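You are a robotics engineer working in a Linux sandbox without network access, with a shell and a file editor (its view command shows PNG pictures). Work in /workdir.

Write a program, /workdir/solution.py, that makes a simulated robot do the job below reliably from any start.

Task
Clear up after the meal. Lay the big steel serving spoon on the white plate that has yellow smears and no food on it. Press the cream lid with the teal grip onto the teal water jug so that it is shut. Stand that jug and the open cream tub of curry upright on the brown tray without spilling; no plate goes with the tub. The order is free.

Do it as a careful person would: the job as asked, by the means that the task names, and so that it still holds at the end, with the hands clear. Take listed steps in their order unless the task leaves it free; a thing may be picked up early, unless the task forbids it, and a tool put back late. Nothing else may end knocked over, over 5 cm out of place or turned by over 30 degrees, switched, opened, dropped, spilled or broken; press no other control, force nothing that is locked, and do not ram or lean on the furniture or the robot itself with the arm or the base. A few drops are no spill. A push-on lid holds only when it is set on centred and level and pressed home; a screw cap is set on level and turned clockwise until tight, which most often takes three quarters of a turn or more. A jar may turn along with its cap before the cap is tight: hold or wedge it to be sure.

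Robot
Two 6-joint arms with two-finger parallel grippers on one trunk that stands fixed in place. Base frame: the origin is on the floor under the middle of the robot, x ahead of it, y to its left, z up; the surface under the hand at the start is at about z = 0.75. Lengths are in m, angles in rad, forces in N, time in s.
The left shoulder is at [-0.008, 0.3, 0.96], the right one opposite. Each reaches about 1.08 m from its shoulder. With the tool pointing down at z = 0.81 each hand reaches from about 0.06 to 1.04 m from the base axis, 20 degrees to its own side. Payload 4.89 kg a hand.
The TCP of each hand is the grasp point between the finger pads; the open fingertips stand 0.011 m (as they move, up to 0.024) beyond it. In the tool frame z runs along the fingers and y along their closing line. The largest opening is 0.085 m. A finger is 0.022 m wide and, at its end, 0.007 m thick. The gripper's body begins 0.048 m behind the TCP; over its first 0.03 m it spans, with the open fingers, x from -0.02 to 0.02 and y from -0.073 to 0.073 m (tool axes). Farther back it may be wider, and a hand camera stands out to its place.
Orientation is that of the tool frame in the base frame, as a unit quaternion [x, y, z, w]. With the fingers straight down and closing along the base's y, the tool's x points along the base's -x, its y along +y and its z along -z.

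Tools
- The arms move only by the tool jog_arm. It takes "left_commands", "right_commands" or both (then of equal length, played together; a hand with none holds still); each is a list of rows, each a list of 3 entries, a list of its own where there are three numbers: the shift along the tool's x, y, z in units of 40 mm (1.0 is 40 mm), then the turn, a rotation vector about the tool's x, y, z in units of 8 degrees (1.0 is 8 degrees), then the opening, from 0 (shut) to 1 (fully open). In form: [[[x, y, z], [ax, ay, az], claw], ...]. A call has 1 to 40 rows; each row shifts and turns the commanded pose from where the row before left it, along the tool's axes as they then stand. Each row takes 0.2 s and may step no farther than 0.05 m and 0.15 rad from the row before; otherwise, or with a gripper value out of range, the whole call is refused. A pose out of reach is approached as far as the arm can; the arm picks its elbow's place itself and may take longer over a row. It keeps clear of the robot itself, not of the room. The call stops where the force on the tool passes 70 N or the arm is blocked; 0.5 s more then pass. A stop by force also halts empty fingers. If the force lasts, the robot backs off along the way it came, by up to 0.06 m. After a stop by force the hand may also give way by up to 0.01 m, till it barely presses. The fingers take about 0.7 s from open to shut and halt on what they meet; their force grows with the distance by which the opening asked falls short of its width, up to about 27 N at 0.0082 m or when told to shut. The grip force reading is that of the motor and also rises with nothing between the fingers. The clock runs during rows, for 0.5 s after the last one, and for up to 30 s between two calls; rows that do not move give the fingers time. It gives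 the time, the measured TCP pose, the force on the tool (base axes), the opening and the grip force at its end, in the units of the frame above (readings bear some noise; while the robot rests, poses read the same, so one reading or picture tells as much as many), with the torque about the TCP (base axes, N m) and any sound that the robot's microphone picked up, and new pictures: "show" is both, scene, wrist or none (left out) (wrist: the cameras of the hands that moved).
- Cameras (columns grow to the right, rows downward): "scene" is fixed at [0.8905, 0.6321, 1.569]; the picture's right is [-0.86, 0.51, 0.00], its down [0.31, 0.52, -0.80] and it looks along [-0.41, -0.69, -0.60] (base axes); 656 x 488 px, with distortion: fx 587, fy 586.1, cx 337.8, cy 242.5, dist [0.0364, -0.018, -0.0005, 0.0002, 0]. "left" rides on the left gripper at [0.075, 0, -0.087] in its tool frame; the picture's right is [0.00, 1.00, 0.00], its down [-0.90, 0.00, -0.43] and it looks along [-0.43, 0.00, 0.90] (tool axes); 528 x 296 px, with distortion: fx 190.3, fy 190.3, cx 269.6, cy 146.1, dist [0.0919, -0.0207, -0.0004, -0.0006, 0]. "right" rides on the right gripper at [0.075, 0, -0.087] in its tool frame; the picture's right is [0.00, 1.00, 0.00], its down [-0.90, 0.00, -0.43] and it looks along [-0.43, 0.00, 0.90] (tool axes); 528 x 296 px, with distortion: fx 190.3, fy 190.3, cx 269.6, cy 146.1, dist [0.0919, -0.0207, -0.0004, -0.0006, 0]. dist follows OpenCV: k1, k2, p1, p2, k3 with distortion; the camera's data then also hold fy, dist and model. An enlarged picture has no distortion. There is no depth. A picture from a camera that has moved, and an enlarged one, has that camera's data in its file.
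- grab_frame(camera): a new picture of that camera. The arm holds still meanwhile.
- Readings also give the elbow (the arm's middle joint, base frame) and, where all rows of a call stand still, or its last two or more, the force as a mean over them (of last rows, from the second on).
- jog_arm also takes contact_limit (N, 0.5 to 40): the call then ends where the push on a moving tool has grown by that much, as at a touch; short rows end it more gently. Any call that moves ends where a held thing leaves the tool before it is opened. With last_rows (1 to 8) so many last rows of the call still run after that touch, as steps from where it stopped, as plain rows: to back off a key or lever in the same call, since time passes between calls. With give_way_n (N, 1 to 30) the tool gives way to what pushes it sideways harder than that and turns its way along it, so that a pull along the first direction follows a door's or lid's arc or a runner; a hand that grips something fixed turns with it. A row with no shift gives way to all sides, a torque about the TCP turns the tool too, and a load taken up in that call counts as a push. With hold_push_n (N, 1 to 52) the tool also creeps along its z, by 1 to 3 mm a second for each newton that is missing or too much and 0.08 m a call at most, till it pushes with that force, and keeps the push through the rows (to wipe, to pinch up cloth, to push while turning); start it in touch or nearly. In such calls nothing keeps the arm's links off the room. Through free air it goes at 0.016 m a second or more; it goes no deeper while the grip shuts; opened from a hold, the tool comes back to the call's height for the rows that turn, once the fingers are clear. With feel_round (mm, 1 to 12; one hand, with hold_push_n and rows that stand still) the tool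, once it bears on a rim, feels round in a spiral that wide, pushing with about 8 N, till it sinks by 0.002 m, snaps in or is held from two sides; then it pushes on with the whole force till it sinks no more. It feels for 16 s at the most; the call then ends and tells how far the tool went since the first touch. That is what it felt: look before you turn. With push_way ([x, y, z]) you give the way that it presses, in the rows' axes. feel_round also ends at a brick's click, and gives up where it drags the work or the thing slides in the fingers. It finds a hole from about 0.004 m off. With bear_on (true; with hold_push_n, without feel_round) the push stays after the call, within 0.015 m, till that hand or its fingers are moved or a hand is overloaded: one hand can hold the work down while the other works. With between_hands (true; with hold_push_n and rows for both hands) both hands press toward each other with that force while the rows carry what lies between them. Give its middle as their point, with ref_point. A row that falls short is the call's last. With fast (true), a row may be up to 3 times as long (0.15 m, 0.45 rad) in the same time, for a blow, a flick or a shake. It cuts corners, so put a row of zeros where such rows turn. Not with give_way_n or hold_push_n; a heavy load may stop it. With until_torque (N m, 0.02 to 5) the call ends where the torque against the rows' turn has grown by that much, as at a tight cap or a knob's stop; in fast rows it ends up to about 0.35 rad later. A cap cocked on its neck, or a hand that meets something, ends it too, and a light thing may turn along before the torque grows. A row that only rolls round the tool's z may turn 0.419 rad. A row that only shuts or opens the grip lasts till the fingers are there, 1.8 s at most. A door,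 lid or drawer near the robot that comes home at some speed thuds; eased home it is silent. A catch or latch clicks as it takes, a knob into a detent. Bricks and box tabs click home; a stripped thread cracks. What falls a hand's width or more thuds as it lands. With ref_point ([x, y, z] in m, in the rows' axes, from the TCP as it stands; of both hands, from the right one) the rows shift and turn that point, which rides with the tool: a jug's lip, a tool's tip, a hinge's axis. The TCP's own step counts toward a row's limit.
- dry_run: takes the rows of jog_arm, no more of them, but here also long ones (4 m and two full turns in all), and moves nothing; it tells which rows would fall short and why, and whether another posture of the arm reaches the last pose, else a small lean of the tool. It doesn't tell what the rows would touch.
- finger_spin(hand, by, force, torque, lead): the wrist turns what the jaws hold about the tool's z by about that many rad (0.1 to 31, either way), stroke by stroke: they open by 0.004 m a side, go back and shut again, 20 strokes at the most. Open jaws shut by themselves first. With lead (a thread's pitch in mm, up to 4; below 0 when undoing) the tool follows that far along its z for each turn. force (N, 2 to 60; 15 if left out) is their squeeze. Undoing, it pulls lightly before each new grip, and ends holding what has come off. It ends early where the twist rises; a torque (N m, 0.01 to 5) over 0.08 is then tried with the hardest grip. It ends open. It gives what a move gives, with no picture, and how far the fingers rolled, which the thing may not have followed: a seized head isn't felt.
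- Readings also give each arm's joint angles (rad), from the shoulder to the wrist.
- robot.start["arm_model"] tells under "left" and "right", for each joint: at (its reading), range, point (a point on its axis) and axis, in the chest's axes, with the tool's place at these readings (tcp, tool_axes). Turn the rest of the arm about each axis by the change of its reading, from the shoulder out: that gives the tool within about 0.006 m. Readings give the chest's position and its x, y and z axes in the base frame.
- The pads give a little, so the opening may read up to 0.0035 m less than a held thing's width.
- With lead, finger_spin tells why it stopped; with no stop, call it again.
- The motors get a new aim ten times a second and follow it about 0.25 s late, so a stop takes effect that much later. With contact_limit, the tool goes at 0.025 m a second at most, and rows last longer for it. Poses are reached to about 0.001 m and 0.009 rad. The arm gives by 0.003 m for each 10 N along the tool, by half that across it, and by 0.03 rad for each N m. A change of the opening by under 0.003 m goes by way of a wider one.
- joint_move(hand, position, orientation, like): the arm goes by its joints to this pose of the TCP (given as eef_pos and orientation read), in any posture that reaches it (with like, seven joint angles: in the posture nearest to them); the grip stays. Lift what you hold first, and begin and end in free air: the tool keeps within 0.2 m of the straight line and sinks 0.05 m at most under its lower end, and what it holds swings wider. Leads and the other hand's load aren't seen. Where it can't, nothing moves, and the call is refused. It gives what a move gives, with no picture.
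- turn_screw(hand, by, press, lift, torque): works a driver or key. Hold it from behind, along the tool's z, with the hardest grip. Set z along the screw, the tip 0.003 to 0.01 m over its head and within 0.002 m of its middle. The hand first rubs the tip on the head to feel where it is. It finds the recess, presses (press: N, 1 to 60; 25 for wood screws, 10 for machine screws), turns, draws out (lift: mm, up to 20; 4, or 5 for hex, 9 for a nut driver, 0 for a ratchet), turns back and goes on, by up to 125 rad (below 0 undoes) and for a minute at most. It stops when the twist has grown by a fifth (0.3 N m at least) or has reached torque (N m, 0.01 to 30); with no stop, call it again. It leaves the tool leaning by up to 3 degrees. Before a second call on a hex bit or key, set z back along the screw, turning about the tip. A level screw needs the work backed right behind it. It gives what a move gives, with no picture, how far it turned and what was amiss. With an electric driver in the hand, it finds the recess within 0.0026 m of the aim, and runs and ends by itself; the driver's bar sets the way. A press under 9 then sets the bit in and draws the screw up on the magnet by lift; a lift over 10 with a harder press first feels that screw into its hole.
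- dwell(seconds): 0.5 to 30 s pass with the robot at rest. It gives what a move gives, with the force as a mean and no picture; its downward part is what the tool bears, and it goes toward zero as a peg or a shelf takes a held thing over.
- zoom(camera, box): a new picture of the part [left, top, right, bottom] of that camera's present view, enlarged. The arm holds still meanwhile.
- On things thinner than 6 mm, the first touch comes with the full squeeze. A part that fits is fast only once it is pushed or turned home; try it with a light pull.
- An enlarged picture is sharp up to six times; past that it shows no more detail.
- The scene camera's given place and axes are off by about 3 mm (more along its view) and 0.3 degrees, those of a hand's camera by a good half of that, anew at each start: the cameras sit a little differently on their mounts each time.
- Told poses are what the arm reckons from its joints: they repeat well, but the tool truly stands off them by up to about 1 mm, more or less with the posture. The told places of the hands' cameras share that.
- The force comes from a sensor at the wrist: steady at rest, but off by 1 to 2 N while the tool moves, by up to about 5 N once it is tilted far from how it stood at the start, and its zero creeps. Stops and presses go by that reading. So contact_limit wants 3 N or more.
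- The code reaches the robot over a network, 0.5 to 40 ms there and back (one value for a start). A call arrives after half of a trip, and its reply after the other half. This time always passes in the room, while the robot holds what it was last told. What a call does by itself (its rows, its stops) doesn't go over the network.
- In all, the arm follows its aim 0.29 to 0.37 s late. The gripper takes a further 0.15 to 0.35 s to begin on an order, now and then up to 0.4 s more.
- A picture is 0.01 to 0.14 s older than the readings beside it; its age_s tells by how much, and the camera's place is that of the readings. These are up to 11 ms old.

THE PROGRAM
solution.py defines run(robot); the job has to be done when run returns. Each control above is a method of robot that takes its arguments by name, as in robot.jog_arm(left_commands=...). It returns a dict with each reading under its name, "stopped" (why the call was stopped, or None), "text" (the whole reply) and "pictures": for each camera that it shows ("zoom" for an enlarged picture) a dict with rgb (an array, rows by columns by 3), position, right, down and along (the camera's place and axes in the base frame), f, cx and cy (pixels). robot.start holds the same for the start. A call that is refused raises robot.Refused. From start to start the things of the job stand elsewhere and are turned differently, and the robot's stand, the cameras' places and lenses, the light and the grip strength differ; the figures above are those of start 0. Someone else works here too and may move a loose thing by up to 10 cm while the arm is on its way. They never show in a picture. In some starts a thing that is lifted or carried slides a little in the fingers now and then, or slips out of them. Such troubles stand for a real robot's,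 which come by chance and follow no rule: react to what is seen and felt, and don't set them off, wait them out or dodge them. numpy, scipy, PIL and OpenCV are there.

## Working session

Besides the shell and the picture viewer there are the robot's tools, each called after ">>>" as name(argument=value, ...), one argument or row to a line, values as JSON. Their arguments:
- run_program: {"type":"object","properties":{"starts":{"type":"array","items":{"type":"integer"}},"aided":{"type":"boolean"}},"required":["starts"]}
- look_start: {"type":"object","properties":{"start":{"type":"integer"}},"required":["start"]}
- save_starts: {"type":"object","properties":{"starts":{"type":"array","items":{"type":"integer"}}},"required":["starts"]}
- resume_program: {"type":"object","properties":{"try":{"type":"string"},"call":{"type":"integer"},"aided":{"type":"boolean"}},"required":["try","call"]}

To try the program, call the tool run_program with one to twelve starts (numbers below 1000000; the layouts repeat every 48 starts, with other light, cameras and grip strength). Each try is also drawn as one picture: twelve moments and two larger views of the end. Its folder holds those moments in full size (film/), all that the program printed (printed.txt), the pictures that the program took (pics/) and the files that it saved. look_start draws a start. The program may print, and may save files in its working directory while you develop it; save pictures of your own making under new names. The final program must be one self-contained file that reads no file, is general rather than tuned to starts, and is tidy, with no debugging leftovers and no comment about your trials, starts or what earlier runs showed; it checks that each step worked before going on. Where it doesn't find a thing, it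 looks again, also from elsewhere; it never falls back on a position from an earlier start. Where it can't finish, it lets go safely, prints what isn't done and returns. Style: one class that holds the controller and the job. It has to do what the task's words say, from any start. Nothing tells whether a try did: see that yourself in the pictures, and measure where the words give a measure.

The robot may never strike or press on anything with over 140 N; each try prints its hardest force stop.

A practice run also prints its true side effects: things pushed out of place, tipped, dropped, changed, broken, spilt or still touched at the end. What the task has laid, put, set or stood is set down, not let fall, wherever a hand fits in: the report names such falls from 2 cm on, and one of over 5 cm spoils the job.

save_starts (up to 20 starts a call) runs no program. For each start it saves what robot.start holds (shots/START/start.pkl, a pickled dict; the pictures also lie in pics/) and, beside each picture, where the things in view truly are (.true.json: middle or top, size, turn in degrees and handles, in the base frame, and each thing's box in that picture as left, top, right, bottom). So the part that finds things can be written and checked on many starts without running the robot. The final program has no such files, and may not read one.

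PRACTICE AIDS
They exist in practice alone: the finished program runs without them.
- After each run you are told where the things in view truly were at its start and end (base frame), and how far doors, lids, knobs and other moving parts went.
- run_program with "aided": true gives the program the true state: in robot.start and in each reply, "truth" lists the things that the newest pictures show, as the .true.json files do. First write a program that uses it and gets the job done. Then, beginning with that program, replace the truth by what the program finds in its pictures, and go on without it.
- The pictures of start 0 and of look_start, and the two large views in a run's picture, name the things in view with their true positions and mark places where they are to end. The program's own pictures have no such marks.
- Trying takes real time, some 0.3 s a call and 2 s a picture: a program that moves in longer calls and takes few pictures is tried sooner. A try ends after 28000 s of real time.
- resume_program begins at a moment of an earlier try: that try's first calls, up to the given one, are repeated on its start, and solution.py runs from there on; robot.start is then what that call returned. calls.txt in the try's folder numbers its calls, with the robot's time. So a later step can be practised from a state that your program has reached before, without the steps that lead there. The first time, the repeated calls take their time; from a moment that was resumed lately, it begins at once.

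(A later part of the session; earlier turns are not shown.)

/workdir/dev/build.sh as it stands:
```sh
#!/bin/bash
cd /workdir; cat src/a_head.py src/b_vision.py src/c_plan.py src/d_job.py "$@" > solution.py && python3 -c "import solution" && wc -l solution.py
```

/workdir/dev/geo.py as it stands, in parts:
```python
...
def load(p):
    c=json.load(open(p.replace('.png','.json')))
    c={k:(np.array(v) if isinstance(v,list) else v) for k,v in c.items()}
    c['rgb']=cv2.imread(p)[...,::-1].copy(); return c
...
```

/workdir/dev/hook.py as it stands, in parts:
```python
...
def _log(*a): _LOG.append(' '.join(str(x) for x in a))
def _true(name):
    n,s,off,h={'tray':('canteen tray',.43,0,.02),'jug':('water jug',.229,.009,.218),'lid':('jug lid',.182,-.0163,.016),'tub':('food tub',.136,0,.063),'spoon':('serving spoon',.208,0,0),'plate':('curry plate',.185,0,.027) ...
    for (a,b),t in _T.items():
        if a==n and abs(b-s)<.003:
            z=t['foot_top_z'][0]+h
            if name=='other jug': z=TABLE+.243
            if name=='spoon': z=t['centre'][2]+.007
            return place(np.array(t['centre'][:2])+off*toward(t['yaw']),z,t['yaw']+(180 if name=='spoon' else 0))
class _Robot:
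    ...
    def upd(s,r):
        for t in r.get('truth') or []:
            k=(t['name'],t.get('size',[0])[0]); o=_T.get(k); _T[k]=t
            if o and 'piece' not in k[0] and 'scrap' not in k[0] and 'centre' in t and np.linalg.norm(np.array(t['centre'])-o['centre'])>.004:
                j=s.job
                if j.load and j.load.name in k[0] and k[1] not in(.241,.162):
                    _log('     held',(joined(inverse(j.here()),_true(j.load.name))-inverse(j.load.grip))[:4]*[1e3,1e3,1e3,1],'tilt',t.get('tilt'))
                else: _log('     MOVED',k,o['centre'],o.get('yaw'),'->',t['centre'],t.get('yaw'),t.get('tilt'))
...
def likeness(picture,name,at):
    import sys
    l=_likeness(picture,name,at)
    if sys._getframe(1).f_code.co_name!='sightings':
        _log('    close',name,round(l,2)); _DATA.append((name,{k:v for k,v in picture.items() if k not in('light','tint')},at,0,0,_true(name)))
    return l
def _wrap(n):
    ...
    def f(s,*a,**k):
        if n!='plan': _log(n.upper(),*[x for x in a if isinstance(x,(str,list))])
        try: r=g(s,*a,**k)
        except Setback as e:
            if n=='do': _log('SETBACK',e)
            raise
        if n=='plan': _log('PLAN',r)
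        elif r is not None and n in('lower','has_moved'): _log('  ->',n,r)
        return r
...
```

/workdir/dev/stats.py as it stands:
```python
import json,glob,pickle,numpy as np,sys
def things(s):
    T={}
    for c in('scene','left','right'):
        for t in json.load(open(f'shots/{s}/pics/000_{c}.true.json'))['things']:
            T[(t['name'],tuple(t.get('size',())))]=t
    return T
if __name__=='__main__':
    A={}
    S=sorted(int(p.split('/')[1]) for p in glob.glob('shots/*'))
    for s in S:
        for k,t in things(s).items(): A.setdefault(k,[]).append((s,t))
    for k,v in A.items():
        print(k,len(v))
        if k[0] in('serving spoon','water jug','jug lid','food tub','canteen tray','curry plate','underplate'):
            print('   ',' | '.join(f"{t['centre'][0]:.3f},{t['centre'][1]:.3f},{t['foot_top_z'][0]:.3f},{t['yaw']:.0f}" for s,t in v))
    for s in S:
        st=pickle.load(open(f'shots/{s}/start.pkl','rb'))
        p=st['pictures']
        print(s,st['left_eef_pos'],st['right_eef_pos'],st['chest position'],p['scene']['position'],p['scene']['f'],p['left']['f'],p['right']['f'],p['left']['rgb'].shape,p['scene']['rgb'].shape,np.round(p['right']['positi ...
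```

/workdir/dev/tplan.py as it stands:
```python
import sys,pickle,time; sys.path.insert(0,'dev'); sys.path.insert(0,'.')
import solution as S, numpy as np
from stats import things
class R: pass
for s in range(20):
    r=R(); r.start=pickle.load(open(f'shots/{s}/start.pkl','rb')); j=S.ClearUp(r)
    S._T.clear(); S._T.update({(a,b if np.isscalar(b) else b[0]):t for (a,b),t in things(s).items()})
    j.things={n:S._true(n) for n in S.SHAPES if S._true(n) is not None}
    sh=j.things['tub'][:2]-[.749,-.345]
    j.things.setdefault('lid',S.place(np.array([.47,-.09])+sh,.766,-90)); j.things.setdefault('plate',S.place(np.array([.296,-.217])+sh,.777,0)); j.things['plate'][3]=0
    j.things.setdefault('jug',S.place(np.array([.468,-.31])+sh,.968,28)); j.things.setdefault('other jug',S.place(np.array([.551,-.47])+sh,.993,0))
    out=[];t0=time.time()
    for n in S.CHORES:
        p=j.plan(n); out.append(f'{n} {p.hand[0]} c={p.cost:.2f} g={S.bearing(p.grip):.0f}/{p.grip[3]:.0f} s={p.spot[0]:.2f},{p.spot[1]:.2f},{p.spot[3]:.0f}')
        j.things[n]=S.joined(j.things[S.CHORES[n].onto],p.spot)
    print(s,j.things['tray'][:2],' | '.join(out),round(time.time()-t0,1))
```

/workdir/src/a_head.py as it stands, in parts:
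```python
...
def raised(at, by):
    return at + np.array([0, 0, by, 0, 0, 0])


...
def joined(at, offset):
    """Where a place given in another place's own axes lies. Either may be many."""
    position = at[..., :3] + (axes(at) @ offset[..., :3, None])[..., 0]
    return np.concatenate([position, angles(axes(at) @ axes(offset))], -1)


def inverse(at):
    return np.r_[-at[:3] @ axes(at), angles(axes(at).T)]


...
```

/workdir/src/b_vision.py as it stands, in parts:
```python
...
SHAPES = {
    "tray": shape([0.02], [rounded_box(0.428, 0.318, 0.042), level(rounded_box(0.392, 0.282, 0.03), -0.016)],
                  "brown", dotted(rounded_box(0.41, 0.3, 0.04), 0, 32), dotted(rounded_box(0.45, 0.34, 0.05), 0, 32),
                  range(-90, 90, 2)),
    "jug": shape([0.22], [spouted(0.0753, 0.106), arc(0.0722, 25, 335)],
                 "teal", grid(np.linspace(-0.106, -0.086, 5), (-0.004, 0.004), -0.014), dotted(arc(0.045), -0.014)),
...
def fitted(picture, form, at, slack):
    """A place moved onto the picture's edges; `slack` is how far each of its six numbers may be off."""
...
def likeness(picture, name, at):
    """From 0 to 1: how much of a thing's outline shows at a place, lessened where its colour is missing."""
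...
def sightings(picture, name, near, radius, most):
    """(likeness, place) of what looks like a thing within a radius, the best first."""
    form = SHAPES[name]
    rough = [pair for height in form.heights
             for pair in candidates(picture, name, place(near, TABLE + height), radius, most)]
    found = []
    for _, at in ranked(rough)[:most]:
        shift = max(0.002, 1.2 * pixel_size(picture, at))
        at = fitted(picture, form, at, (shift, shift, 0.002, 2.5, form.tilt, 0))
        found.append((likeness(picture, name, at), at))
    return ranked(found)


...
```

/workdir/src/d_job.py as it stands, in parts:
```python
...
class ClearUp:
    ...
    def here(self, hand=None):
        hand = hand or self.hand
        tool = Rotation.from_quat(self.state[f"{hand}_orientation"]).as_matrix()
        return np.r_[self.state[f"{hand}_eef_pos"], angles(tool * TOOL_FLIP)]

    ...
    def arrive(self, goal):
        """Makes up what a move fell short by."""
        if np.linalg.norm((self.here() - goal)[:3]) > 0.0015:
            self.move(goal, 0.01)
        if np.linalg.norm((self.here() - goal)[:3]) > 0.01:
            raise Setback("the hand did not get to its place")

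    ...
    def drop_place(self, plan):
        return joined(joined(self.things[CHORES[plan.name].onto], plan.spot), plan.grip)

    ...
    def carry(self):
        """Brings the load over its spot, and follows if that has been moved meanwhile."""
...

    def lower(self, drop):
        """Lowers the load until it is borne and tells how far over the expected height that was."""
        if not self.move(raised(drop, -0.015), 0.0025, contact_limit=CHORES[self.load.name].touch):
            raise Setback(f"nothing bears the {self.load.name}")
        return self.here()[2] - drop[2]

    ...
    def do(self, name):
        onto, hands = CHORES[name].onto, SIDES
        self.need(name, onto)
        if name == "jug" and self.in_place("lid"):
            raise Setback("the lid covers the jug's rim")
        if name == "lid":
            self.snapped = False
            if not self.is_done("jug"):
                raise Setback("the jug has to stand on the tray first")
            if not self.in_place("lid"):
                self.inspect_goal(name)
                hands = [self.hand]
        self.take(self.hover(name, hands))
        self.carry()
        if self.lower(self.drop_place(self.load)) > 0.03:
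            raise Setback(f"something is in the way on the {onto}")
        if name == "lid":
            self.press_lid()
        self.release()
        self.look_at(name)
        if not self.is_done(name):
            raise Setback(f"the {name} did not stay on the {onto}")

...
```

```bash
cd /workdir && sed -i 's/b if np.isscalar(b) else b\[0\]):t/b if np.isscalar(b) else (b+(0,))[0]):t/' dev/tplan.py && python3 dev/tplan.py
```

```text
0 [0.514 0.174] tub r c=0.78 g=0/90 s=0.10,-0.04,135 | jug r c=0.60 g=60/-30 s=-0.10,0.04,300 | lid l c=2.36 g=0/184 s=0.00,0.00,0 | spoon r c=0.20 g=0/0 s=0.03,-0.03,135 0.7
1 [0.558 0.251] tub r c=1.11 g=0/90 s=0.10,-0.04,135 | jug l c=0.61 g=90/0 s=-0.10,0.04,225 | lid l c=2.94 g=0/4 s=0.00,0.00,0 | spoon r c=0.27 g=0/0 s=0.03,-0.03,135 0.7
2 [0.519 0.223] tub r c=0.76 g=0/90 s=0.10,0.00,135 | jug l c=0.63 g=60/150 s=-0.10,-0.04,270 | lid l c=2.06 g=0/4 s=0.00,0.00,0 | spoon r c=0.21 g=0/0 s=0.03,-0.03,135 0.7
3 [0.568 0.219] tub l c=0.76 g=180/270 s=0.10,-0.04,330 | jug l c=0.48 g=60/-30 s=-0.10,0.04,60 | lid r c=2.77 g=0/4 s=0.00,0.00,0 | spoon l c=0.16 g=0/180 s=0.03,-0.03,135 0.7
4 [0.472 0.201] tub r c=0.77 g=0/90 s=0.10,0.00,315 | jug r c=0.45 g=120/30 s=-0.10,-0.04,60 | lid r c=2.03 g=0/4 s=0.00,0.00,0 | spoon r c=0.19 g=0/0 s=0.03,-0.03,135 0.7
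5 [0.498 0.342] tub r c=0.77 g=0/90 s=0.10,0.00,135 | jug l c=0.62 g=120/210 s=-0.10,0.04,240 | lid l c=2.21 g=0/4 s=0.00,0.00,0 | spoon l c=0.15 g=0/180 s=0.03,-0.03,135 0.7
6 [0.602 0.172] tub r c=0.77 g=0/90 s=0.10,-0.04,120 | jug r c=0.55 g=90/0 s=-0.10,0.04,300 | lid l c=2.04 g=0/184 s=0.00,0.00,0 | spoon r c=0.19 g=0/0 s=0.03,-0.03,135 0.6
7 [0.49 0.31] tub r c=1.11 g=0/90 s=0.10,-0.04,120 | jug l c=0.64 g=120/210 s=-0.10,0.04,210 | lid l c=2.93 g=0/4 s=0.00,0.00,0 | spoon l c=0.29 g=0/180 s=0.03,-0.03,135 0.7
8 [0.552 0.254] tub l c=0.68 g=180/270 s=-0.10,-0.04,150 | jug l c=0.46 g=60/-30 s=0.10,0.04,255 | lid r c=2.12 g=0/4 s=0.00,0.00,0 | spoon l c=0.17 g=0/180 s=0.03,-0.03,135 0.6
9 [0.518 0.27 ] tub r c=0.76 g=0/90 s=0.10,0.00,120 | jug l c=0.62 g=60/-30 s=-0.10,0.04,255 | lid l c=2.06 g=0/4 s=0.00,0.00,0 | spoon r c=0.21 g=0/0 s=0.03,-0.03,135 0.7
10 [0.558 0.261] tub r c=1.12 g=0/90 s=0.10,-0.04,120 | jug l c=0.61 g=90/0 s=-0.10,0.04,225 | lid l c=2.62 g=0/4 s=0.00,0.00,0 | spoon r c=0.27 g=0/0 s=0.03,-0.03,135 0.7
11 [0.516 0.29 ] tub r c=0.76 g=0/90 s=-0.10,0.04,300 | jug l c=0.61 g=90/0 s=0.10,-0.04,45 | lid l c=2.14 g=0/4 s=0.00,0.00,0 | spoon l c=0.20 g=0/180 s=0.03,-0.03,135 0.6
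12 [0.528 0.301] tub r c=0.76 g=0/90 s=-0.10,0.00,315 | jug l c=0.63 g=60/-30 s=0.10,-0.04,75 | lid l c=2.05 g=0/4 s=0.00,0.00,0 | spoon r c=0.23 g=0/0 s=0.03,-0.03,135 0.6
13 [0.632 0.223] tub r c=1.11 g=0/90 s=0.10,0.00,135 | jug l c=0.61 g=90/0 s=-0.10,0.04,225 | lid l c=2.04 g=0/4 s=0.00,0.00,0 | spoon r c=0.27 g=0/0 s=0.03,-0.03,135 0.6
14 [0.519 0.216] tub r c=0.78 g=0/90 s=0.10,0.00,120 | jug r c=0.62 g=90/0 s=-0.10,0.04,285 | lid l c=2.04 g=0/184 s=0.00,0.00,0 | spoon r c=0.19 g=0/0 s=0.03,-0.03,135 0.6
15 [0.516 0.278] tub r c=0.76 g=0/90 s=0.10,0.00,135 | jug l c=0.63 g=60/-30 s=-0.10,0.04,255 | lid l c=2.08 g=0/4 s=0.00,0.00,0 | spoon r c=0.23 g=0/0 s=0.03,-0.03,135 0.7
16 [0.504 0.197] tub r c=0.78 g=0/90 s=0.10,-0.04,135 | jug r c=0.60 g=60/-30 s=-0.10,0.04,300 | lid l c=2.33 g=0/184 s=0.00,0.00,0 | spoon r c=0.19 g=0/0 s=0.03,-0.03,135 0.7
17 [0.558 0.217] tub r c=0.77 g=0/90 s=0.10,0.00,120 | jug r c=0.63 g=90/0 s=-0.10,0.04,315 | lid l c=2.03 g=0/184 s=0.00,0.00,0 | spoon r c=0.19 g=0/0 s=0.03,-0.03,135 0.7
18 [0.593 0.216] tub r c=0.77 g=0/90 s=0.10,-0.04,120 | jug l c=0.60 g=90/0 s=-0.10,0.04,210 | lid l c=2.03 g=0/4 s=0.00,0.00,0 | spoon r c=0.19 g=0/0 s=0.03,-0.03,135 0.7
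19 [0.533 0.261] tub r c=0.76 g=0/90 s=-0.10,-0.04,315 | jug l c=0.61 g=60/-30 s=0.10,0.04,90 | lid l c=2.05 g=0/4 s=0.00,0.00,0 | spoon r c=0.21 g=0/0 s=0.03,-0.03,135 0.7
```

>>> run_program(
  starts=[0,1,3],
  aided=true,
)

```text
start 0: the program ran to its end; ended at 188 s after 119 calls; force stops 0; side effects: none; picture: runs/007_start0/film.png
truly, at the start (base frame, m): serving spoon middle [0.717, -0.157, 0.78], turned -125.0 degrees; curry plate middle [0.296, -0.217, 0.764], turned -50.0 degrees; water jug middle [0.46, -0.314, 0.859], turned 28.0 degrees; canteen tray middle [0.514, 0.174, 0.761], turned 179.0 degrees; food tub middle [0.749, -0.345, 0.788], turned -52.0 degrees; jug lid middle [0.551, -0.47, 0.997], turned 2.0 degrees; water jug middle [0.529, -0.471, 0.869], turned 2.0 degrees; jug lid middle [0.47, -0.106, 0.764], turned -90.0 degrees; potato piece middle [0.726, -0.347, 0.777], turned -128.0 degrees; chicken piece middle [0.756, -0.366, 0.776], turned -28.0 degrees; toothpick holder middle [0.279, -0.061, 0.764], turned -46.0 degrees; chicken piece middle [0.758, -0.328, 0.777], turned -50.0 degrees; chicken scrap middle [0.63, -0.132, 0.765], turned -117.0 degrees; underplate middle [0.752, -0.341, 0.764], turned -70.0 degrees; chicken bone middle [0.645, -0.139, 0.766], turned -142.0 degrees; holder cap middle [0.255, -0.084, 0.764], turned -49.0 degrees
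truly, at the end (base frame, m): serving spoon middle [0.325, -0.246, 0.77], turned -48.0 degrees; curry plate middle [0.296, -0.217, 0.764], turned -50.0 degrees; water jug middle [0.619, 0.134, 0.863], turned 117.0 degrees; canteen tray middle [0.514, 0.174, 0.761], turned 179.0 degrees; food tub middle [0.413, 0.18, 0.787], turned -1.0 degrees; jug lid middle [0.551, -0.47, 0.997], turned 2.0 degrees
All done.
t 188.3

start 1: the program ran to its end; ended at 184 s after 116 calls; force stops 0; side effects: none; picture: runs/007_start1/film.png
truly, at the start (base frame, m): serving spoon middle [0.767, -0.107, 0.78], turned -125.0 degrees; curry plate middle [0.346, -0.167, 0.764], turned -50.0 degrees; water jug middle [0.51, -0.264, 0.859], turned 28.0 degrees; canteen tray middle [0.558, 0.251, 0.761], turned -178.0 degrees; food tub middle [0.799, -0.295, 0.788], turned -52.0 degrees; jug lid middle [0.601, -0.42, 0.997], turned 2.0 degrees; water jug middle [0.579, -0.421, 0.869], turned 2.0 degrees; jug lid middle [0.52, -0.056, 0.764], turned -90.0 degrees; chicken scrap middle [0.68, -0.082, 0.765], turned -117.0 degrees; chicken bone middle [0.695, -0.089, 0.766], turned -142.0 degrees; chicken scrap middle [0.701, -0.109, 0.767], turned -70.0 degrees; chicken scrap middle [0.722, -0.095, 0.765], turned -105.0 degrees; flatbread piece middle [0.715, -0.092, 0.758]; toothpick holder middle [0.329, -0.011, 0.764], turned -46.0 degrees; bread plate middle [0.725, -0.105, 0.764], turned -80.0 degrees; holder cap middle [0.305, -0.034, 0.764], turned -49.0 degrees
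truly, at the end (base frame, m): serving spoon middle [0.379, -0.193, 0.77], turned -39.0 degrees; curry plate middle [0.346, -0.167, 0.764], turned -50.0 degrees; water jug middle [0.655, 0.213, 0.863], turned 49.0 degrees; canteen tray middle [0.558, 0.251, 0.761], turned -178.0 degrees; food tub middle [0.455, 0.286, 0.787], turned -59.0 degrees; jug lid middle [0.601, -0.42, 0.997], turned 2.0 degrees
All done.
t 183.9

start 3: the program ran to its end; ended at 182 s after 122 calls; force stops 0; side effects: none; picture: runs/007_start3/film.png
truly, at the start (base frame, m): serving spoon middle [0.717, -0.107, 0.78], turned -125.0 degrees; curry plate middle [0.296, -0.167, 0.764], turned -50.0 degrees; water jug middle [0.46, -0.264, 0.859], turned 28.0 degrees; canteen tray middle [0.568, 0.219, 0.761], turned 0.0 degrees; food tub middle [0.749, -0.295, 0.788], turned -52.0 degrees; jug lid middle [0.551, -0.42, 0.997], turned 2.0 degrees; water jug middle [0.529, -0.421, 0.869], turned 2.0 degrees; potato piece middle [0.726, -0.297, 0.777], turned -128.0 degrees
truly, at the end (base frame, m): serving spoon middle [0.325, -0.196, 0.77], turned -46.0 degrees; curry plate middle [0.296, -0.167, 0.764], turned -50.0 degrees; water jug middle [0.673, 0.177, 0.863], turned 134.0 degrees; canteen tray middle [0.568, 0.219, 0.761], turned 0.0 degrees; food tub middle [0.466, 0.185, 0.787], turned -15.0 degrees; jug lid middle [0.551, -0.42, 0.997], turned 2.0 degrees
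All done.
t 181.8
```

```bash
cd /workdir && cut -c1-190 runs/007_start0/log.txt
```

```text
SEARCH ['tub', 'other jug', 'jug', 'tray', 'lid', 'spoon', 'plate']
  t=4.2 l n=17  [0.3597, 0.6206, 1.2999] [-61.9, -25.2, -0.1] F [-0.8, -0.2, 0.0] M [0.07, -0.13, 0.07] w 0.0853 
  t=7.0 r n=11  [0.5002, -0.1203, 1.2496] [-0.0, 15.1, -0.2] F [-0.4, -0.3, -1.3] M [0.03, -0.01, 0.01] w 0.0853 
    see tub r=0.6 0.46T[-17.1,7.7,12.7,88.2,0.0] 0.45T[7.0,4.2,3.2,10.4,0.0] 0.45T[4.9,6.1,8.7,10.6,0.0] 
    see tub zoom 0.56T[1.8,-1.0,-2.1,0.8,0.0] 
    see other jug r=0.6 0.96T[0.9,-6.1,-4.0,0.0,0.0] 0.96T[0.9,-6.0,-3.8,0.0,0.0] 0.96T[0.9,-6.2,-4.0,0.0,0.0] 
    see other jug zoom 0.99T[0.6,-3.0,-0.4,0.0,0.0] 
    see jug r=0.6 0.94T[3.2,-0.6,-0.5,1.8,0.0] 0.51F[0.36,-0.17] 0.45F[0.35,-0.2] 
    see jug zoom 0.96T[0.3,0.2,-0.6,0.7,0.0] 
    see tray r=0.6 0.90T[1.2,5.6,-3.8,-0.2,0.0] 0.45F[0.42,0.18] 0.44F[0.58,0.18] 
    see tray zoom 0.90T[0.9,4.5,-1.4,-0.0,0.0] 
    see lid r=0.6 0.92T[0.2,0.7,-2.5,0.3,0.0] 0.92T[0.2,0.7,-2.6,0.3,0.0] 0.38F[0.48,-0.21] 
    see lid zoom 0.99T[0.2,0.3,2.6,-0.0,0.0] 
    see spoon r=0.6 0.61T[9.5,7.7,-28.1,-1.8,-11.3] 0.59F[0.41,-0.64] 0.58F[0.41,-0.64] 
    see spoon zoom 0.84T[-0.6,1.5,-0.3,-0.2,-0.8] 
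    see plate r=0.6 0.94T[-1.1,1.4,-8.8,0.0,0.0] 0.93T[-1.0,1.6,-8.1,0.0,0.0] 0.81F[0.68,-0.15] 
    see plate zoom 0.98T[1.3,1.6,1.8,0.0,0.0] [0.255 0.   ]
  t=23.9 r n=13  [0.5798, -0.2504, 1.2192] [90.2, 11.9, 0.2] F [-0.3, 0.5, -0.1] M [-0.06, -0.03, 0.02] w 0.0853 
    see tub r=0.6 0.91T[1.5,-0.5,-6.0,0.9,0.0] 0.90T[1.5,-0.5,-5.4,0.8,0.0] 0.76T[-15.0,-4.2,15.6,89.6,0.0] 
    see tub zoom 0.96T[0.6,-0.1,-0.6,0.6,0.0] 
DO tub
PLAN Plan(cost=np.float64(0.8281079646607038), name='tub', hand='right', grip=array([  0.061,   0.   ,  -0.002, -90.   ,   0.   , -19.   ]), spot=array([-0.1  ,  0.   ,  0.047,  0.   ,  0.  
  t=33.5 r n=35  [0.8185, -0.431, 0.9577] [-141.3, 0.0, -18.9] F [-0.5, 0.2, -0.1] M [-0.06, -0.11, 0.0] w 0.0853 
    see tub r=0.13 0.93T[0.9,-0.9,-0.2,0.5,0.0] 0.55F[0.77,-0.37] 0.50F[0.77,-0.33] 
    see tub zoom 0.94T[0.9,-0.8,-0.2,0.5,0.0] 
TAKE
  t=36.1 r n=4  [0.7995, -0.4076, 0.8686] [-141.8, -0.1, -19.1] F [-0.4, 0.3, 0.1] M [-0.06, -0.06, 0.01] w 0.034 
    close tub 0.89
  t=39.3 r n=12 {'contact_limit': 4} [0.7891, -0.3938, 0.8161] [-141.8, -0.1, -19.1] F [-0.9, 0.1, -0.1] M [-0.03, -0.12, 0.0] w 0.034 
  t=40.7 r n=1  [0.7889, -0.3939, 0.816] [-141.7, 0.2, -18.9] F [-0.5, 0.0, -0.2] M [0.02, -0.06, 0.01] w 0.0032 
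  t=42.4 r n=5  [0.7887, -0.394, 0.862] [-141.7, 0.3, -18.9] F [-0.6, 0.0, -2.6] M [-0.17, -0.18, -0.01] w 0.0032 
     held [ 1.598 -1.13  -3.416 -0.298] tilt 1
CARRY
  t=49.7 r n=33  [0.4747, 0.1774, 0.8595] [-91.0, 0.1, -19.1] F [-0.5, -0.4, -3.5] M [0.06, -0.21, -0.01] w 0.0032 
     held [ 0.512 -1.216 -3.225 -0.   ] tilt 1
  t=50.5 r n=1  [0.4771, 0.1799, 0.8591] [-91.0, -0.0, -19.1] F [-0.7, 0.1, -3.5] M [-0.01, -0.23, 0.03] w 0.0032 
HAS_MOVED tray
    see tray r=0.13 
    see tray r=0.13 0.78T[1.4,-5.9,-1.4,1.0,0.0] 0.37F[0.58,0.13] 0.36F[0.46,0.15] 
     MOVED ('bread crumb', 0.006) [0.614, 0.437, 0.752] -40.0 -> [0.598, 0.447, 0.752] 60.0 0
    see tray zoom 0.74T[-2.9,2.6,3.1,0.3,0.0] 
     MOVED ('bread crumb', 0.006) [0.598, 0.447, 0.752] 60.0 -> [0.614, 0.437, 0.752] -40.0 0
     MOVED ('bread crumb', 0.006) [0.614, 0.437, 0.752] -40.0 -> [0.598, 0.447, 0.752] 60.0 0
    see tray zoom 0.40F[0.57,0.12] 
    see tray zoom 0.42F[0.49,0.17] 
  -> has_moved False
LOWER
  t=56.3 r n=25 {'contact_limit': 4} [0.4772, 0.1802, 0.8154] [-91.0, 0.1, -19.3] F [-0.4, -0.4, -1.5] M [0.02, -0.08, 0.02] w 0.0032 stopped in row 21 (right hand): the force on the tool ch
     held [ 1.318 -2.309 -1.57  -0.001] tilt 0
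  -> lower 0.001837636205653137
RELEASE
  t=57.8 r n=1  [0.4772, 0.1802, 0.8154] [-91.0, -0.2, -18.9] F [-0.6, -0.2, -0.4] M [0.0, -0.07, 0.01] w 0.034 
  t=59.6 r n=6  [0.5257, 0.1794, 0.9567] [-91.0, -0.2, -18.9] F [-0.7, 0.0, -0.8] M [0.0, -0.05, 0.01] w 0.034 
  t=61.2 r n=1  [0.5256, 0.1794, 0.9567] [-91.0, -0.2, -18.9] F [-0.7, 0.1, -0.7] M [0.0, -0.07, 0.02] w 0.0853 
    see tub r=0.13 0.99T[-0.7,-0.2,0.0,-0.0,0.0] 0.72T[8.6,-12.8,15.0,-89.5,0.0] 0.54F[0.43,0.18] 
    see tub zoom 0.99T[-0.9,-0.2,-0.1,0.2,0.0] 
DO jug
PLAN Plan(cost=np.float64(0.5451966159302838), name='jug', hand='right', grip=array([  0.037,   0.063,  -0.013, -30.   ,   0.   ,  -2.   ]), spot=array([  0.1  ,  -0.035,   0.202, 120.   ,  
  t=65.8 r n=15  [0.4712, -0.2317, 1.1048] [-1.0, 0.1, -1.8] F [-0.5, 0.1, 0.0] M [-0.02, -0.07, -0.02] w 0.0853 
    see jug r=0.13 0.84T[0.9,-0.3,-4.1,1.4,0.0] 0.16F[0.46,-0.38] 0.06F[0.44,-0.24] 
    see jug zoom 0.83T[0.7,0.1,-0.7,2.4,0.0] 
TAKE
  t=68.5 r n=4  [0.4685, -0.2352, 1.0085] [0.1, -0.1, -2.3] F [-0.1, 0.3, 0.1] M [-0.04, -0.01, 0.01] w 0.0424 
    close jug 0.73
  t=71.5 r n=11 {'contact_limit': 4} [0.4689, -0.236, 0.955] [0.7, 0.4, -1.6] F [0.1, 0.3, 0.6] M [-0.05, 0.01, 0.02] w 0.0424 
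  t=73.1 r n=1  [0.4686, -0.237, 0.9547] [0.6, 0.2, -1.7] F [-0.6, -2.2, 0.5] M [-0.07, -0.01, 0.0] w 0.0032 
  t=74.9 r n=5  [0.4692, -0.2359, 1.0011] [0.5, 0.2, -1.3] F [-0.1, 0.2, -8.6] M [0.51, -0.01, -0.01] w 0.0036 
     held [-0.866  1.339 -2.13  -2.45 ] tilt 1
CARRY
  t=80.2 r n=21  [0.5401, 0.1428, 0.9993] [89.2, 0.9, -1.5] F [-0.1, -0.2, -8.3] M [0.05, 0.62, 0.0] w 0.0036 
     held [-2.929  1.26  -0.731 -2.187] tilt 1
  t=81.0 r n=1  [0.5413, 0.1434, 1.0041] [89.0, -0.1, -2.2] F [-0.2, 0.5, -8.8] M [-0.04, 0.6, -0.01] w 0.0036 
     held [-1.113 -0.635 -1.361 -2.029] tilt 0
HAS_MOVED tray
    see tray r=0.13 0.57T[-1.5,0.6,-0.5,-0.2,0.0] 0.36F[0.41,0.18] 0.33F[0.47,0.23] 
    see tray zoom 0.56T[-0.5,-0.4,0.5,0.4,0.0] 
    see tray zoom 0.34F[0.42,0.18] 
    see tray zoom 0.34F[0.46,0.23] 
    see tray r=0.13 0.76T[-0.0,1.0,-0.9,0.1,0.0] 0.43F[0.4,0.19] 0.30F[0.46,0.14] 
     MOVED ('bread crumb', 0.006) [0.598, 0.447, 0.752] 60.0 -> [0.614, 0.437, 0.752] -40.0 0
     MOVED ('bread crumb', 0.006) [0.614, 0.437, 0.752] -40.0 -> [0.598, 0.447, 0.752] 60.0 0
    see tray zoom 0.76T[-3.0,6.3,3.9,-0.1,0.0] 
  -> has_moved False
LOWER
  t=87.2 r n=25 {'contact_limit': 9} [0.5405, 0.1441, 0.9589] [89.1, -0.2, -2.8] F [0.0, 0.5, -7.5] M [-0.05, 0.63, 0.0] w 0.0036 stopped in row 21 (right hand): the force on the tool change
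     held [-0.901 -0.573 -0.887 -2.118] tilt 1
     MOVED ('bread crumb', 0.006) [0.598, 0.447, 0.752] 60.0 -> [0.614, 0.437, 0.752] -40.0 0
     MOVED ('bread crumb', 0.006) [0.614, 0.437, 0.752] -40.0 -> [0.598, 0.447, 0.752] 60.0 0
  -> lower 0.001337636205653192
RELEASE
  t=88.6 r n=1  [0.5417, 0.1433, 0.9592] [89.0, -0.4, -2.3] F [0.1, 0.2, 0.1] M [-0.03, 0.02, 0.01] w 0.0428 
     MOVED ('bread crumb', 0.006) [0.598, 0.447, 0.752] 60.0 -> [0.614, 0.437, 0.752] -40.0 0
     MOVED ('bread crumb', 0.006) [0.614, 0.437, 0.752] -40.0 -> [0.598, 0.447, 0.752] 60.0 0
  t=90.5 r n=6  [0.5349, 0.1425, 1.1087] [89.0, -0.4, -2.3] F [0.2, 0.2, 0.2] M [-0.02, 0.03, -0.02] w 0.0428 
  t=92.5 r n=1  [0.5349, 0.1425, 1.1088] [89.0, -0.4, -2.3] F [-0.2, 0.3, 0.3] M [-0.03, -0.01, -0.01] w 0.0853 
    see jug r=0.13 0.96T[-0.2,0.4,-1.4,-1.3,0.0] 0.27F[0.71,0.12] 0.09F[0.49,0.12] 
    see jug zoom 0.90T[0.3,0.3,-0.1,1.0,0.0] 
DO lid
PLAN Plan(cost=np.float64(2.2819400053377645), name='lid', hand='left', grip=array([  0.   ,   0.   ,   0.015, 184.   ,   0.   ,   0.   ]), spot=array([0.   , 0.   , 0.004, 0.   , 0.   , 0. 
  t=98.4 r n=22  [0.358, -0.6192, 1.3025] [62.0, -25.0, -0.3] F [-0.5, 1.2, 1.2] M [-0.21, -0.01, -0.08] w 0.0853 
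  t=99.2 r n=1  [0.36, -0.6201, 1.2992] [61.7, -25.0, 0.4] F [-0.2, 0.5, 1.1] M [-0.15, 0.0, -0.02] w 0.0853 
  t=103.0 l n=15  [0.6148, 0.1417, 1.142] [-58.1, -0.1, 0.1] F [0.2, 0.3, 1.1] M [-0.04, 0.04, 0.01] w 0.0853 
    see jug r=0.13 0.92T[-0.2,-0.2,-0.9,-1.9,0.0] 0.28F[0.69,0.15] 0.23F[0.74,0.02] 
    see jug zoom 0.91T[-0.2,-0.1,0.4,-0.9,0.0] 
PLAN Plan(cost=np.float64(2.2968293152414034), name='lid', hand='left', grip=array([  0.   ,   0.   ,   0.015, 184.   ,   0.   ,   0.   ]), spot=array([0.   , 0.   , 0.004, 0.   , 0.   , 0. 
  t=109.1 l n=23  [0.4702, -0.0894, 0.9337] [94.1, 0.1, 0.1] F [-0.4, -0.2, -0.1] M [0.05, -0.03, 0.01] w 0.0853 
    see lid r=0.13 0.89T[-1.3,-1.2,-1.2,0.1,0.0] 0.66T[1.7,-3.5,6.4,-0.5,0.0] 0.47T[-2.9,0.2,24.9,-137.1,0.0] 
    see lid zoom 0.94T[-1.1,-1.6,-0.0,-0.0,0.0] 
TAKE
  t=112.1 l n=4  [0.4684, -0.0909, 0.8362] [94.1, 0.2, -0.2] F [0.1, -0.2, 0.6] M [0.06, 0.03, 0.0] w 0.0344 
    close lid 0.79
  t=115.3 l n=12 {'contact_limit': 4} [0.4691, -0.0911, 0.7813] [93.6, -0.2, 0.3] F [0.2, 0.6, 1.8] M [-0.07, 0.03, 0.0] w 0.0344 
  t=116.7 l n=1  [0.469, -0.091, 0.7812] [93.6, -0.2, 0.3] F [-0.2, 0.7, 1.8] M [-0.08, -0.01, 0.01] w 0.008 
  t=118.4 l n=5  [0.4685, -0.0911, 0.827] [93.6, -0.2, 0.3] F [-0.4, 0.4, -0.8] M [-0.07, -0.05, 0.0] w 0.008 
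     held [ 1.321 -0.67  -0.001  0.435] tilt 0
CARRY
  t=123.8 l n=24  [0.6121, 0.1427, 1.0382] [-59.7, -0.2, 0.1] F [-0.8, -0.1, 0.0] M [0.01, -0.09, 0.0] w 0.008 
     held [ 1.623  0.182 -5.206 -0.255] tilt 0
  t=124.7 l n=1  [0.6138, 0.1414, 1.0371] [-59.7, -0.2, 0.1] F [-0.5, 0.4, 0.0] M [-0.06, -0.06, -0.01] w 0.008 
HAS_MOVED jug
    see jug r=0.13 0.29F[0.68,0.03] 0.27F[0.7,0.17] 0.26F[0.66,0.03] 
    see jug r=0.13 0.79F[0.63,0.18] 0.39F[0.74,0.05] 0.12F[0.59,0.07] 
    see jug zoom 0.69T[8.2,14.7,-5.5,1.9,0.0] 
    see jug zoom 0.37F[0.73,0.04] 
  -> has_moved False
LOWER
  t=130.5 l n=25 {'contact_limit': 4} [0.6138, 0.1421, 0.9968] [-60.3, -0.1, 0.1] F [-0.3, -0.2, 0.9] M [0.07, -0.05, 0.01] w 0.008 stopped in row 20 (left hand): the force on the tool chang
     held [ 0.789 -0.092 -4.801  0.257] tilt 0
  -> lower 0.005366129914654905
PRESS_LID
  t=132.7 l n=8 {'hold_push_n': 30} [0.614, 0.1425, 0.9956] [-60.1, -0.1, 0.3] F [-3.8, 5.4, 28.2] M [-0.12, 0.05, 0.02] w 0.008  heard: snap
RELEASE
  t=135.1 l n=1  [0.614, 0.1424, 0.9956] [-60.2, -0.1, 0.3] F [-0.2, 0.2, 0.3] M [-0.02, -0.03, 0.0] w 0.034 
  t=136.9 l n=6  [0.6138, 0.141, 1.1317] [-60.3, 0.3, -0.0] F [-0.3, 0.4, 0.4] M [-0.05, -0.05, -0.01] w 0.034 
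  t=138.5 l n=1  [0.6137, 0.141, 1.1318] [-60.2, 0.4, 0.0] F [-1.1, 0.5, 0.8] M [-0.05, -0.15, -0.01] w 0.0853 
  t=139.6 l n=2  [0.6134, 0.1424, 1.1456] [-60.1, -0.1, 0.3] F [-0.3, -0.1, 0.0] M [0.03, -0.04, -0.01] w 0.0853 
    see lid r=0.13 0.87T[-0.1,-0.4,2.5,0.1,0.0] 0.27F[0.64,0.08] 0.20F[0.64,0.12] 
    see lid zoom 0.89T[-0.4,-0.5,2.0,-0.0,0.0] 
DO spoon
PLAN Plan(cost=np.float64(0.1943659225865036), name='spoon', hand='right', grip=array([0.01 , 0.   , 0.008, 0.   , 0.   , 0.   ]), spot=array([  0.025,  -0.025,  -0.002, 135.   ,   7.   ,   
  t=144.4 l n=15  [0.3583, 0.6195, 1.2993] [-62.1, -25.3, 0.1] F [-0.3, -0.1, -0.5] M [0.02, -0.07, 0.02] w 0.0853 
  t=145.2 l n=1  [0.3607, 0.6204, 1.299] [-62.0, -25.1, -0.2] F [-1.2, 0.1, 0.7] M [0.07, -0.17, 0.07] w 0.0853 
  t=149.9 r n=20  [0.7208, -0.1481, 0.9453] [55.0, -0.7, 0.1] F [-0.1, 0.1, 0.6] M [0.0, 0.0, 0.0] w 0.0853 
    see spoon r=0.13 0.72T[5.6,9.8,-16.5,0.9,-1.6] 0.72T[1.0,2.9,-1.2,0.5,0.3] 0.71T[0.3,1.8,3.2,0.5,2.4] 
    see spoon zoom 0.72T[0.0,-0.2,0.3,0.1,-0.5] 
TAKE
  t=153.1 r n=4  [0.7226, -0.1497, 0.8504] [55.0, -0.6, -0.3] F [-0.2, 0.4, 0.5] M [-0.07, -0.01, 0.0] w 0.0288 
    close spoon 0.71
  t=156.1 r n=11 {'contact_limit': 4} [0.7232, -0.1495, 0.7955] [55.0, -0.5, 0.2] F [-0.5, 0.5, 0.3] M [-0.08, -0.06, 0.0] w 0.0288 
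  t=157.3 r n=1  [0.7232, -0.1494, 0.7954] [55.0, -0.5, 0.2] F [-0.5, 0.6, 0.3] M [-0.06, -0.05, -0.01] w 0.0099 
  t=158.9 r n=5  [0.7229, -0.149, 0.8416] [55.0, -0.5, 0.2] F [-0.3, 0.5, -0.5] M [-0.1, -0.01, -0.01] w 0.0099 
     held [ 0.559 -0.607 -0.513 -0.027] tilt 2
CARRY
  t=162.0 r n=12  [0.3138, -0.2338, 0.8284] [131.8, 7.4, 0.1] F [0.3, 0.4, -0.3] M [-0.03, 0.06, 0.01] w 0.0097 
     held [-4.802  0.505 -1.396  0.257] tilt 8
HAS_MOVED plate
    see plate r=0.13 0.58T[0.1,-1.0,-0.4,0.0,0.0] 0.32F[0.27,-0.23] 0.29F[0.2,-0.25] 
    see plate zoom 0.52T[2.4,-0.8,1.8,0.0,0.0] [0.255 0.004]
    see plate r=0.13 0.73F[0.3,-0.16] 0.72F[0.3,-0.16] 0.69T[-3.4,-11.9,-7.6,0.0,0.0] 
    see plate zoom 0.62T[-4.8,11.4,-5.5,0.0,0.0] [0.278 0.001]
    see plate zoom 0.90T[-2.8,2.5,2.5,0.0,0.0] [0.33 0.  ]
  -> has_moved False
LOWER
  t=167.8 r n=24 {'contact_limit': 3} [0.3144, -0.2336, 0.785] [131.8, 6.8, 0.1] F [0.3, 0.6, 0.6] M [-0.08, -0.01, 0.01] w 0.0097 stopped in row 20 (right hand): the force on the tool chang
     held [-4.503 -0.331 -1.792  0.258] tilt 6
  -> lower 0.001527401468874534
RELEASE
  t=169.1 r n=1  [0.3144, -0.2336, 0.785] [131.8, 6.8, 0.1] F [0.3, 0.3, 0.4] M [-0.03, 0.07, 0.0] w 0.0284 
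  t=170.9 r n=6  [0.3021, -0.2203, 0.9342] [131.8, 6.8, 0.1] F [-0.1, 0.3, -0.2] M [-0.04, 0.0, -0.01] w 0.0284 
  t=172.6 r n=1  [0.302, -0.2202, 0.9341] [131.8, 6.8, 0.1] F [0.0, 0.2, 0.1] M [-0.04, 0.01, -0.01] w 0.0853 
    see spoon r=0.13 0.78T[-0.1,-0.4,-3.3,-0.4,4.4] 0.77T[1.3,-1.3,4.3,-0.2,6.8] 0.73T[-0.9,0.8,-10.3,-0.1,2.5] 
    see spoon zoom 0.76T[0.7,-0.8,-7.5,-0.5,1.9] 
REVIEW
  t=178.5 r n=21  [0.4999, -0.1205, 1.2502] [0.2, 14.9, 0.0] F [-0.5, 0.2, -0.2] M [-0.04, -0.06, 0.01] w 0.0853 
HAS_MOVED tray
    see tray r=0.13 0.77T[1.7,6.1,-5.2,-0.2,0.0] 0.50F[0.42,0.18] 0.41F[0.46,0.24] 
    see tray zoom 0.76T[1.3,4.4,-0.4,-0.2,0.0] 
  -> has_moved False
HAS_MOVED tub
    see tub r=0.13 0.97T[-0.3,-5.6,16.9,0.4,0.0] 0.95T[-0.5,-2.2,7.0,89.8,0.0] 0.59F[0.38,0.18] 
    see tub zoom 1.00T[1.1,1.9,0.6,-0.0,0.0] 
  -> has_moved False
HAS_MOVED lid
    see lid r=0.13 0.64T[0.4,2.8,-1.2,2.2,0.0] 0.35F[0.54,0.04] 0.26F[0.58,0.04] 
    see lid zoom 0.63T[2.2,6.0,-6.0,-0.7,0.0] 
    see lid zoom 0.32F[0.54,0.04] 
  -> has_moved False
HAS_MOVED plate
    see plate r=0.13 0.91T[-0.7,0.8,-11.0,0.0,0.0] 0.79T[6.4,15.5,-17.5,0.0,0.0] 0.56T[-17.7,-3.1,9.0,0.0,0.0] 
    see plate zoom 0.93T[1.6,1.8,1.4,0.0,0.0] [0.297 0.   ]
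  -> has_moved False
HAS_MOVED spoon
    see spoon r=0.13 0.76T[-0.3,0.6,-8.1,-1.3,4.8] 0.75T[0.8,1.5,-3.4,-0.8,6.0] 0.73T[8.9,2.1,14.8,-4.5,-2.6] 
    see spoon zoom 0.86T[1.8,-0.0,-4.1,-2.8,-1.0] 
  -> has_moved False
  t=186.7 r n=14  [0.3603, -0.6185, 1.2992] [61.7, -25.0, 0.3] F [-0.2, 0.8, 1.1] M [-0.16, 0.0, -0.05] w 0.0853 
  t=188.3 r n=1  [0.3597, -0.6208, 1.3004] [62.5, -25.0, -0.3] F [-0.2, 1.0, 1.1] M [-0.21, 0.01, -0.05] w 0.0853 
```

View /workdir/runs/007_start0/film.png

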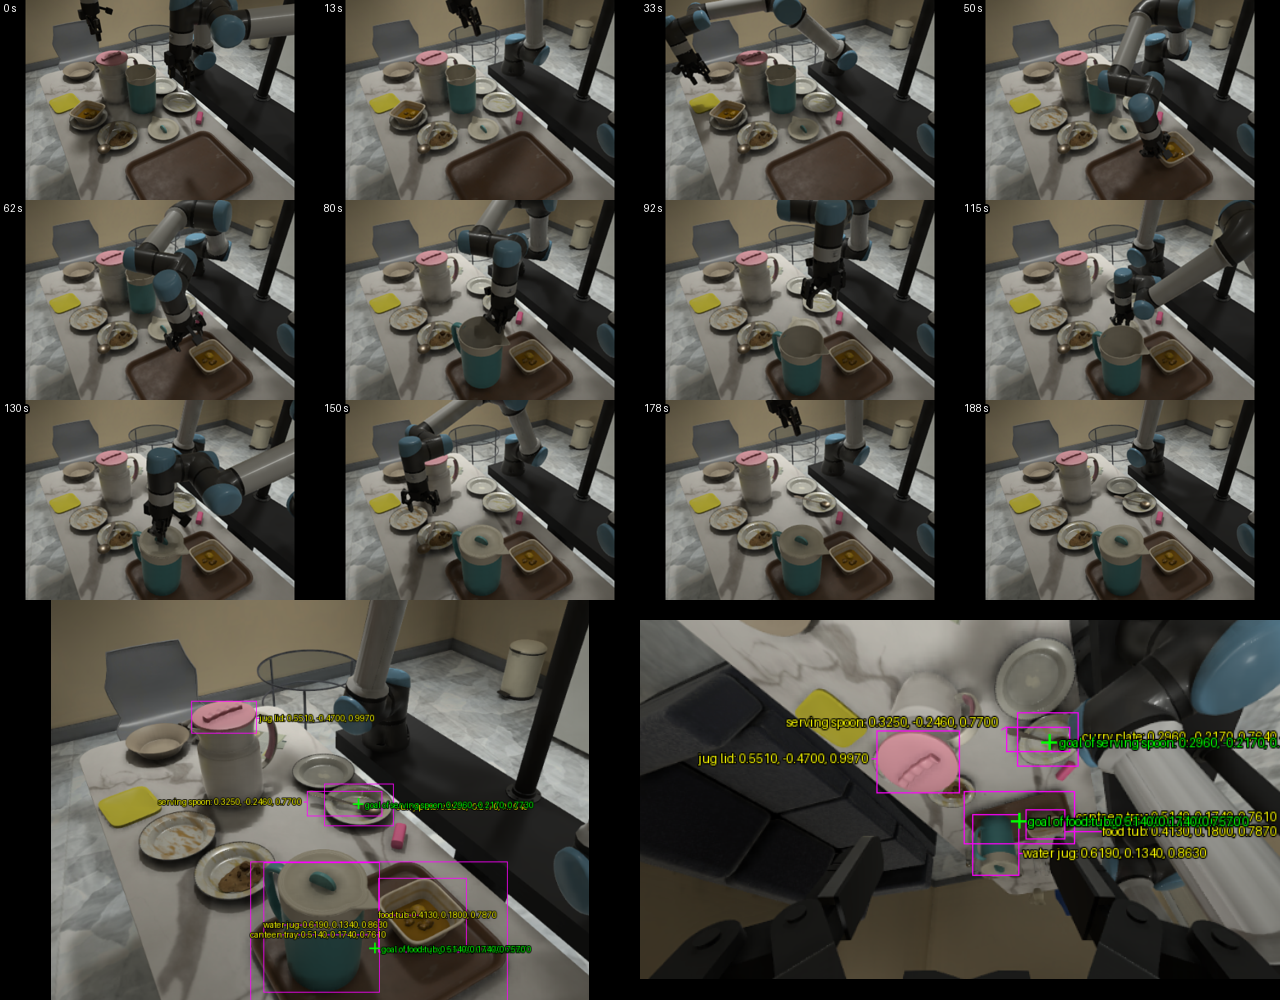

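```bash
cd /workdir && python3 - <<'E'
s=open('src/b_vision.py').read()
s=s.replace('''        at = fitted(picture, form, at, (shift, shift, 0.002, 2.5, form.tilt, 0))
''','''        close = np.linalg.norm(at[:3] - picture["position"]) < 0.35  # only then does its size tell its height
        at = fitted(picture, form, at, (shift, shift, 0.002 * close, 2.5, form.tilt * close, 0))
''')
open('src/b_vision.py','w').write(s)
s=open('src/d_job.py').read()
s=s.replace('''    def lower(self, drop):''','''    def centre_lid(self):
        """Sees how the lid sits in the fingers and makes up for what it has slid."""
        hand = self.here()
        frame = self.frame(self.hand)
        lid = fitted(frame, SHAPES["lid"], joined(hand, inverse(self.load.grip)), (0.004, 0.004, 0.004, 0, 0, 0))
        if likeness(frame, "lid", lid) > 0.3:
            self.load = self.load._replace(grip=joined(inverse(lid), hand))
        self.arrive(raised(self.drop_place(self.load), 0.025))

    def lower(self, drop):''')
s=s.replace('''        self.carry()
''','''        self.carry()
        if name == "lid":
            self.centre_lid()
''')
open('src/d_job.py','w').write(s)
s=open('dev/hook.py').read()
s=s.replace("and 'scrap' not in k[0]","and 'scrap' not in k[0] and 'crumb' not in k[0]")
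s=s.replace("_log('    close',name,round(l,2));","t=_true(name); _log('    close',name,round(l,2),'' if t is None else (at-t)[:3]*1e3,sys._getframe(1).f_code.co_name);")
s=s.replace("_log('PLAN',r)","_log('PLAN',r.name,r.hand,round(r.cost,2),r.grip,r.spot)")
open('dev/hook.py','w').write(s)
E
dev/build.sh dev/hook.py
cat > dev/summ.py <<'E'
import sys,glob,re,numpy as np,collections
np.set_printoptions(precision=2,suppress=True,linewidth=200)
G=collections.defaultdict(list);B=collections.defaultdict(list);C=collections.defaultdict(list);X=collections.defaultdict(list)
for pat in sys.argv[1:]:
  for f in sorted(glob.glob(f'/workdir/runs/{pat}*/log.txt')):
    run=f.split('/')[-2]; ph='';do=''; L=open(f).read().split('\n'); ev=[]
    for i,l in enumerate(L):
        if l[:1].isupper():
            w=l.split()
            if w[0]=='DO': do=w[1]
            if w[0]=='PLAN': X['cost '+w[1]].append(float(w[3]))
            elif w[0]=='SETBACK' or (w[0]=='SEARCH' and i): ev.append(l[:90])
            elif not(ph=='REVIEW' and w[0]=='HAS_MOVED'): ph=w[0]
        m=re.match(r'    see (.*) zoom (\d\.\d\d)([TF]?)(\[.*?\])',l)
        if m: (B if m[3]=='F' else G)[(m[1],ph)].append([float(m[2])]+eval(m[4]))
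        m=re.match(r'    close (\w+) (\S+) (\[.*\])? (\w+)',l)
        if m: C[(m[1],m[4])].append([float(m[2])]+([float(x) for x in m[3][1:-1].split()] if m[3] else [0,0,0]))
        if '-> lower' in l: X['lower '+do].append(1e3*float(l.split()[-1]))
        if 'has_moved True' in l or 'hold_push_n\': 45' in l: ev.append(l[:80])
        if '  MOVED' in l: ev.append(ph+' '+do+l[4:150])
        if 'heard' in l and 'snap' not in l: ev.append(do+' '+l[l.index('heard'):])
    if ev: print(run,*ev[:14],sep='\n   ')
for k in sorted(set(G)|set(B)):
    g=np.array(G[k]) if G[k] else np.zeros((1,6)); print(k,len(g),'low',np.sort(g[:,0])[:4],'med',np.median(g[:,0]).round(2),'false',np.sort([b[0] for b in B[k]])[-2:],'err',np.abs(g[g[:,0]>.6,1:5]).max(0,initial=0))
for k,v in C.items(): v=np.array(v); print(k,len(v),np.sort(v[:,0])[:4],np.abs(v[:,1:]).max(0))
print({k:(round(min(v),1),round(max(v),1)) for k,v in X.items()})
E
```

```text
915 solution.py
```

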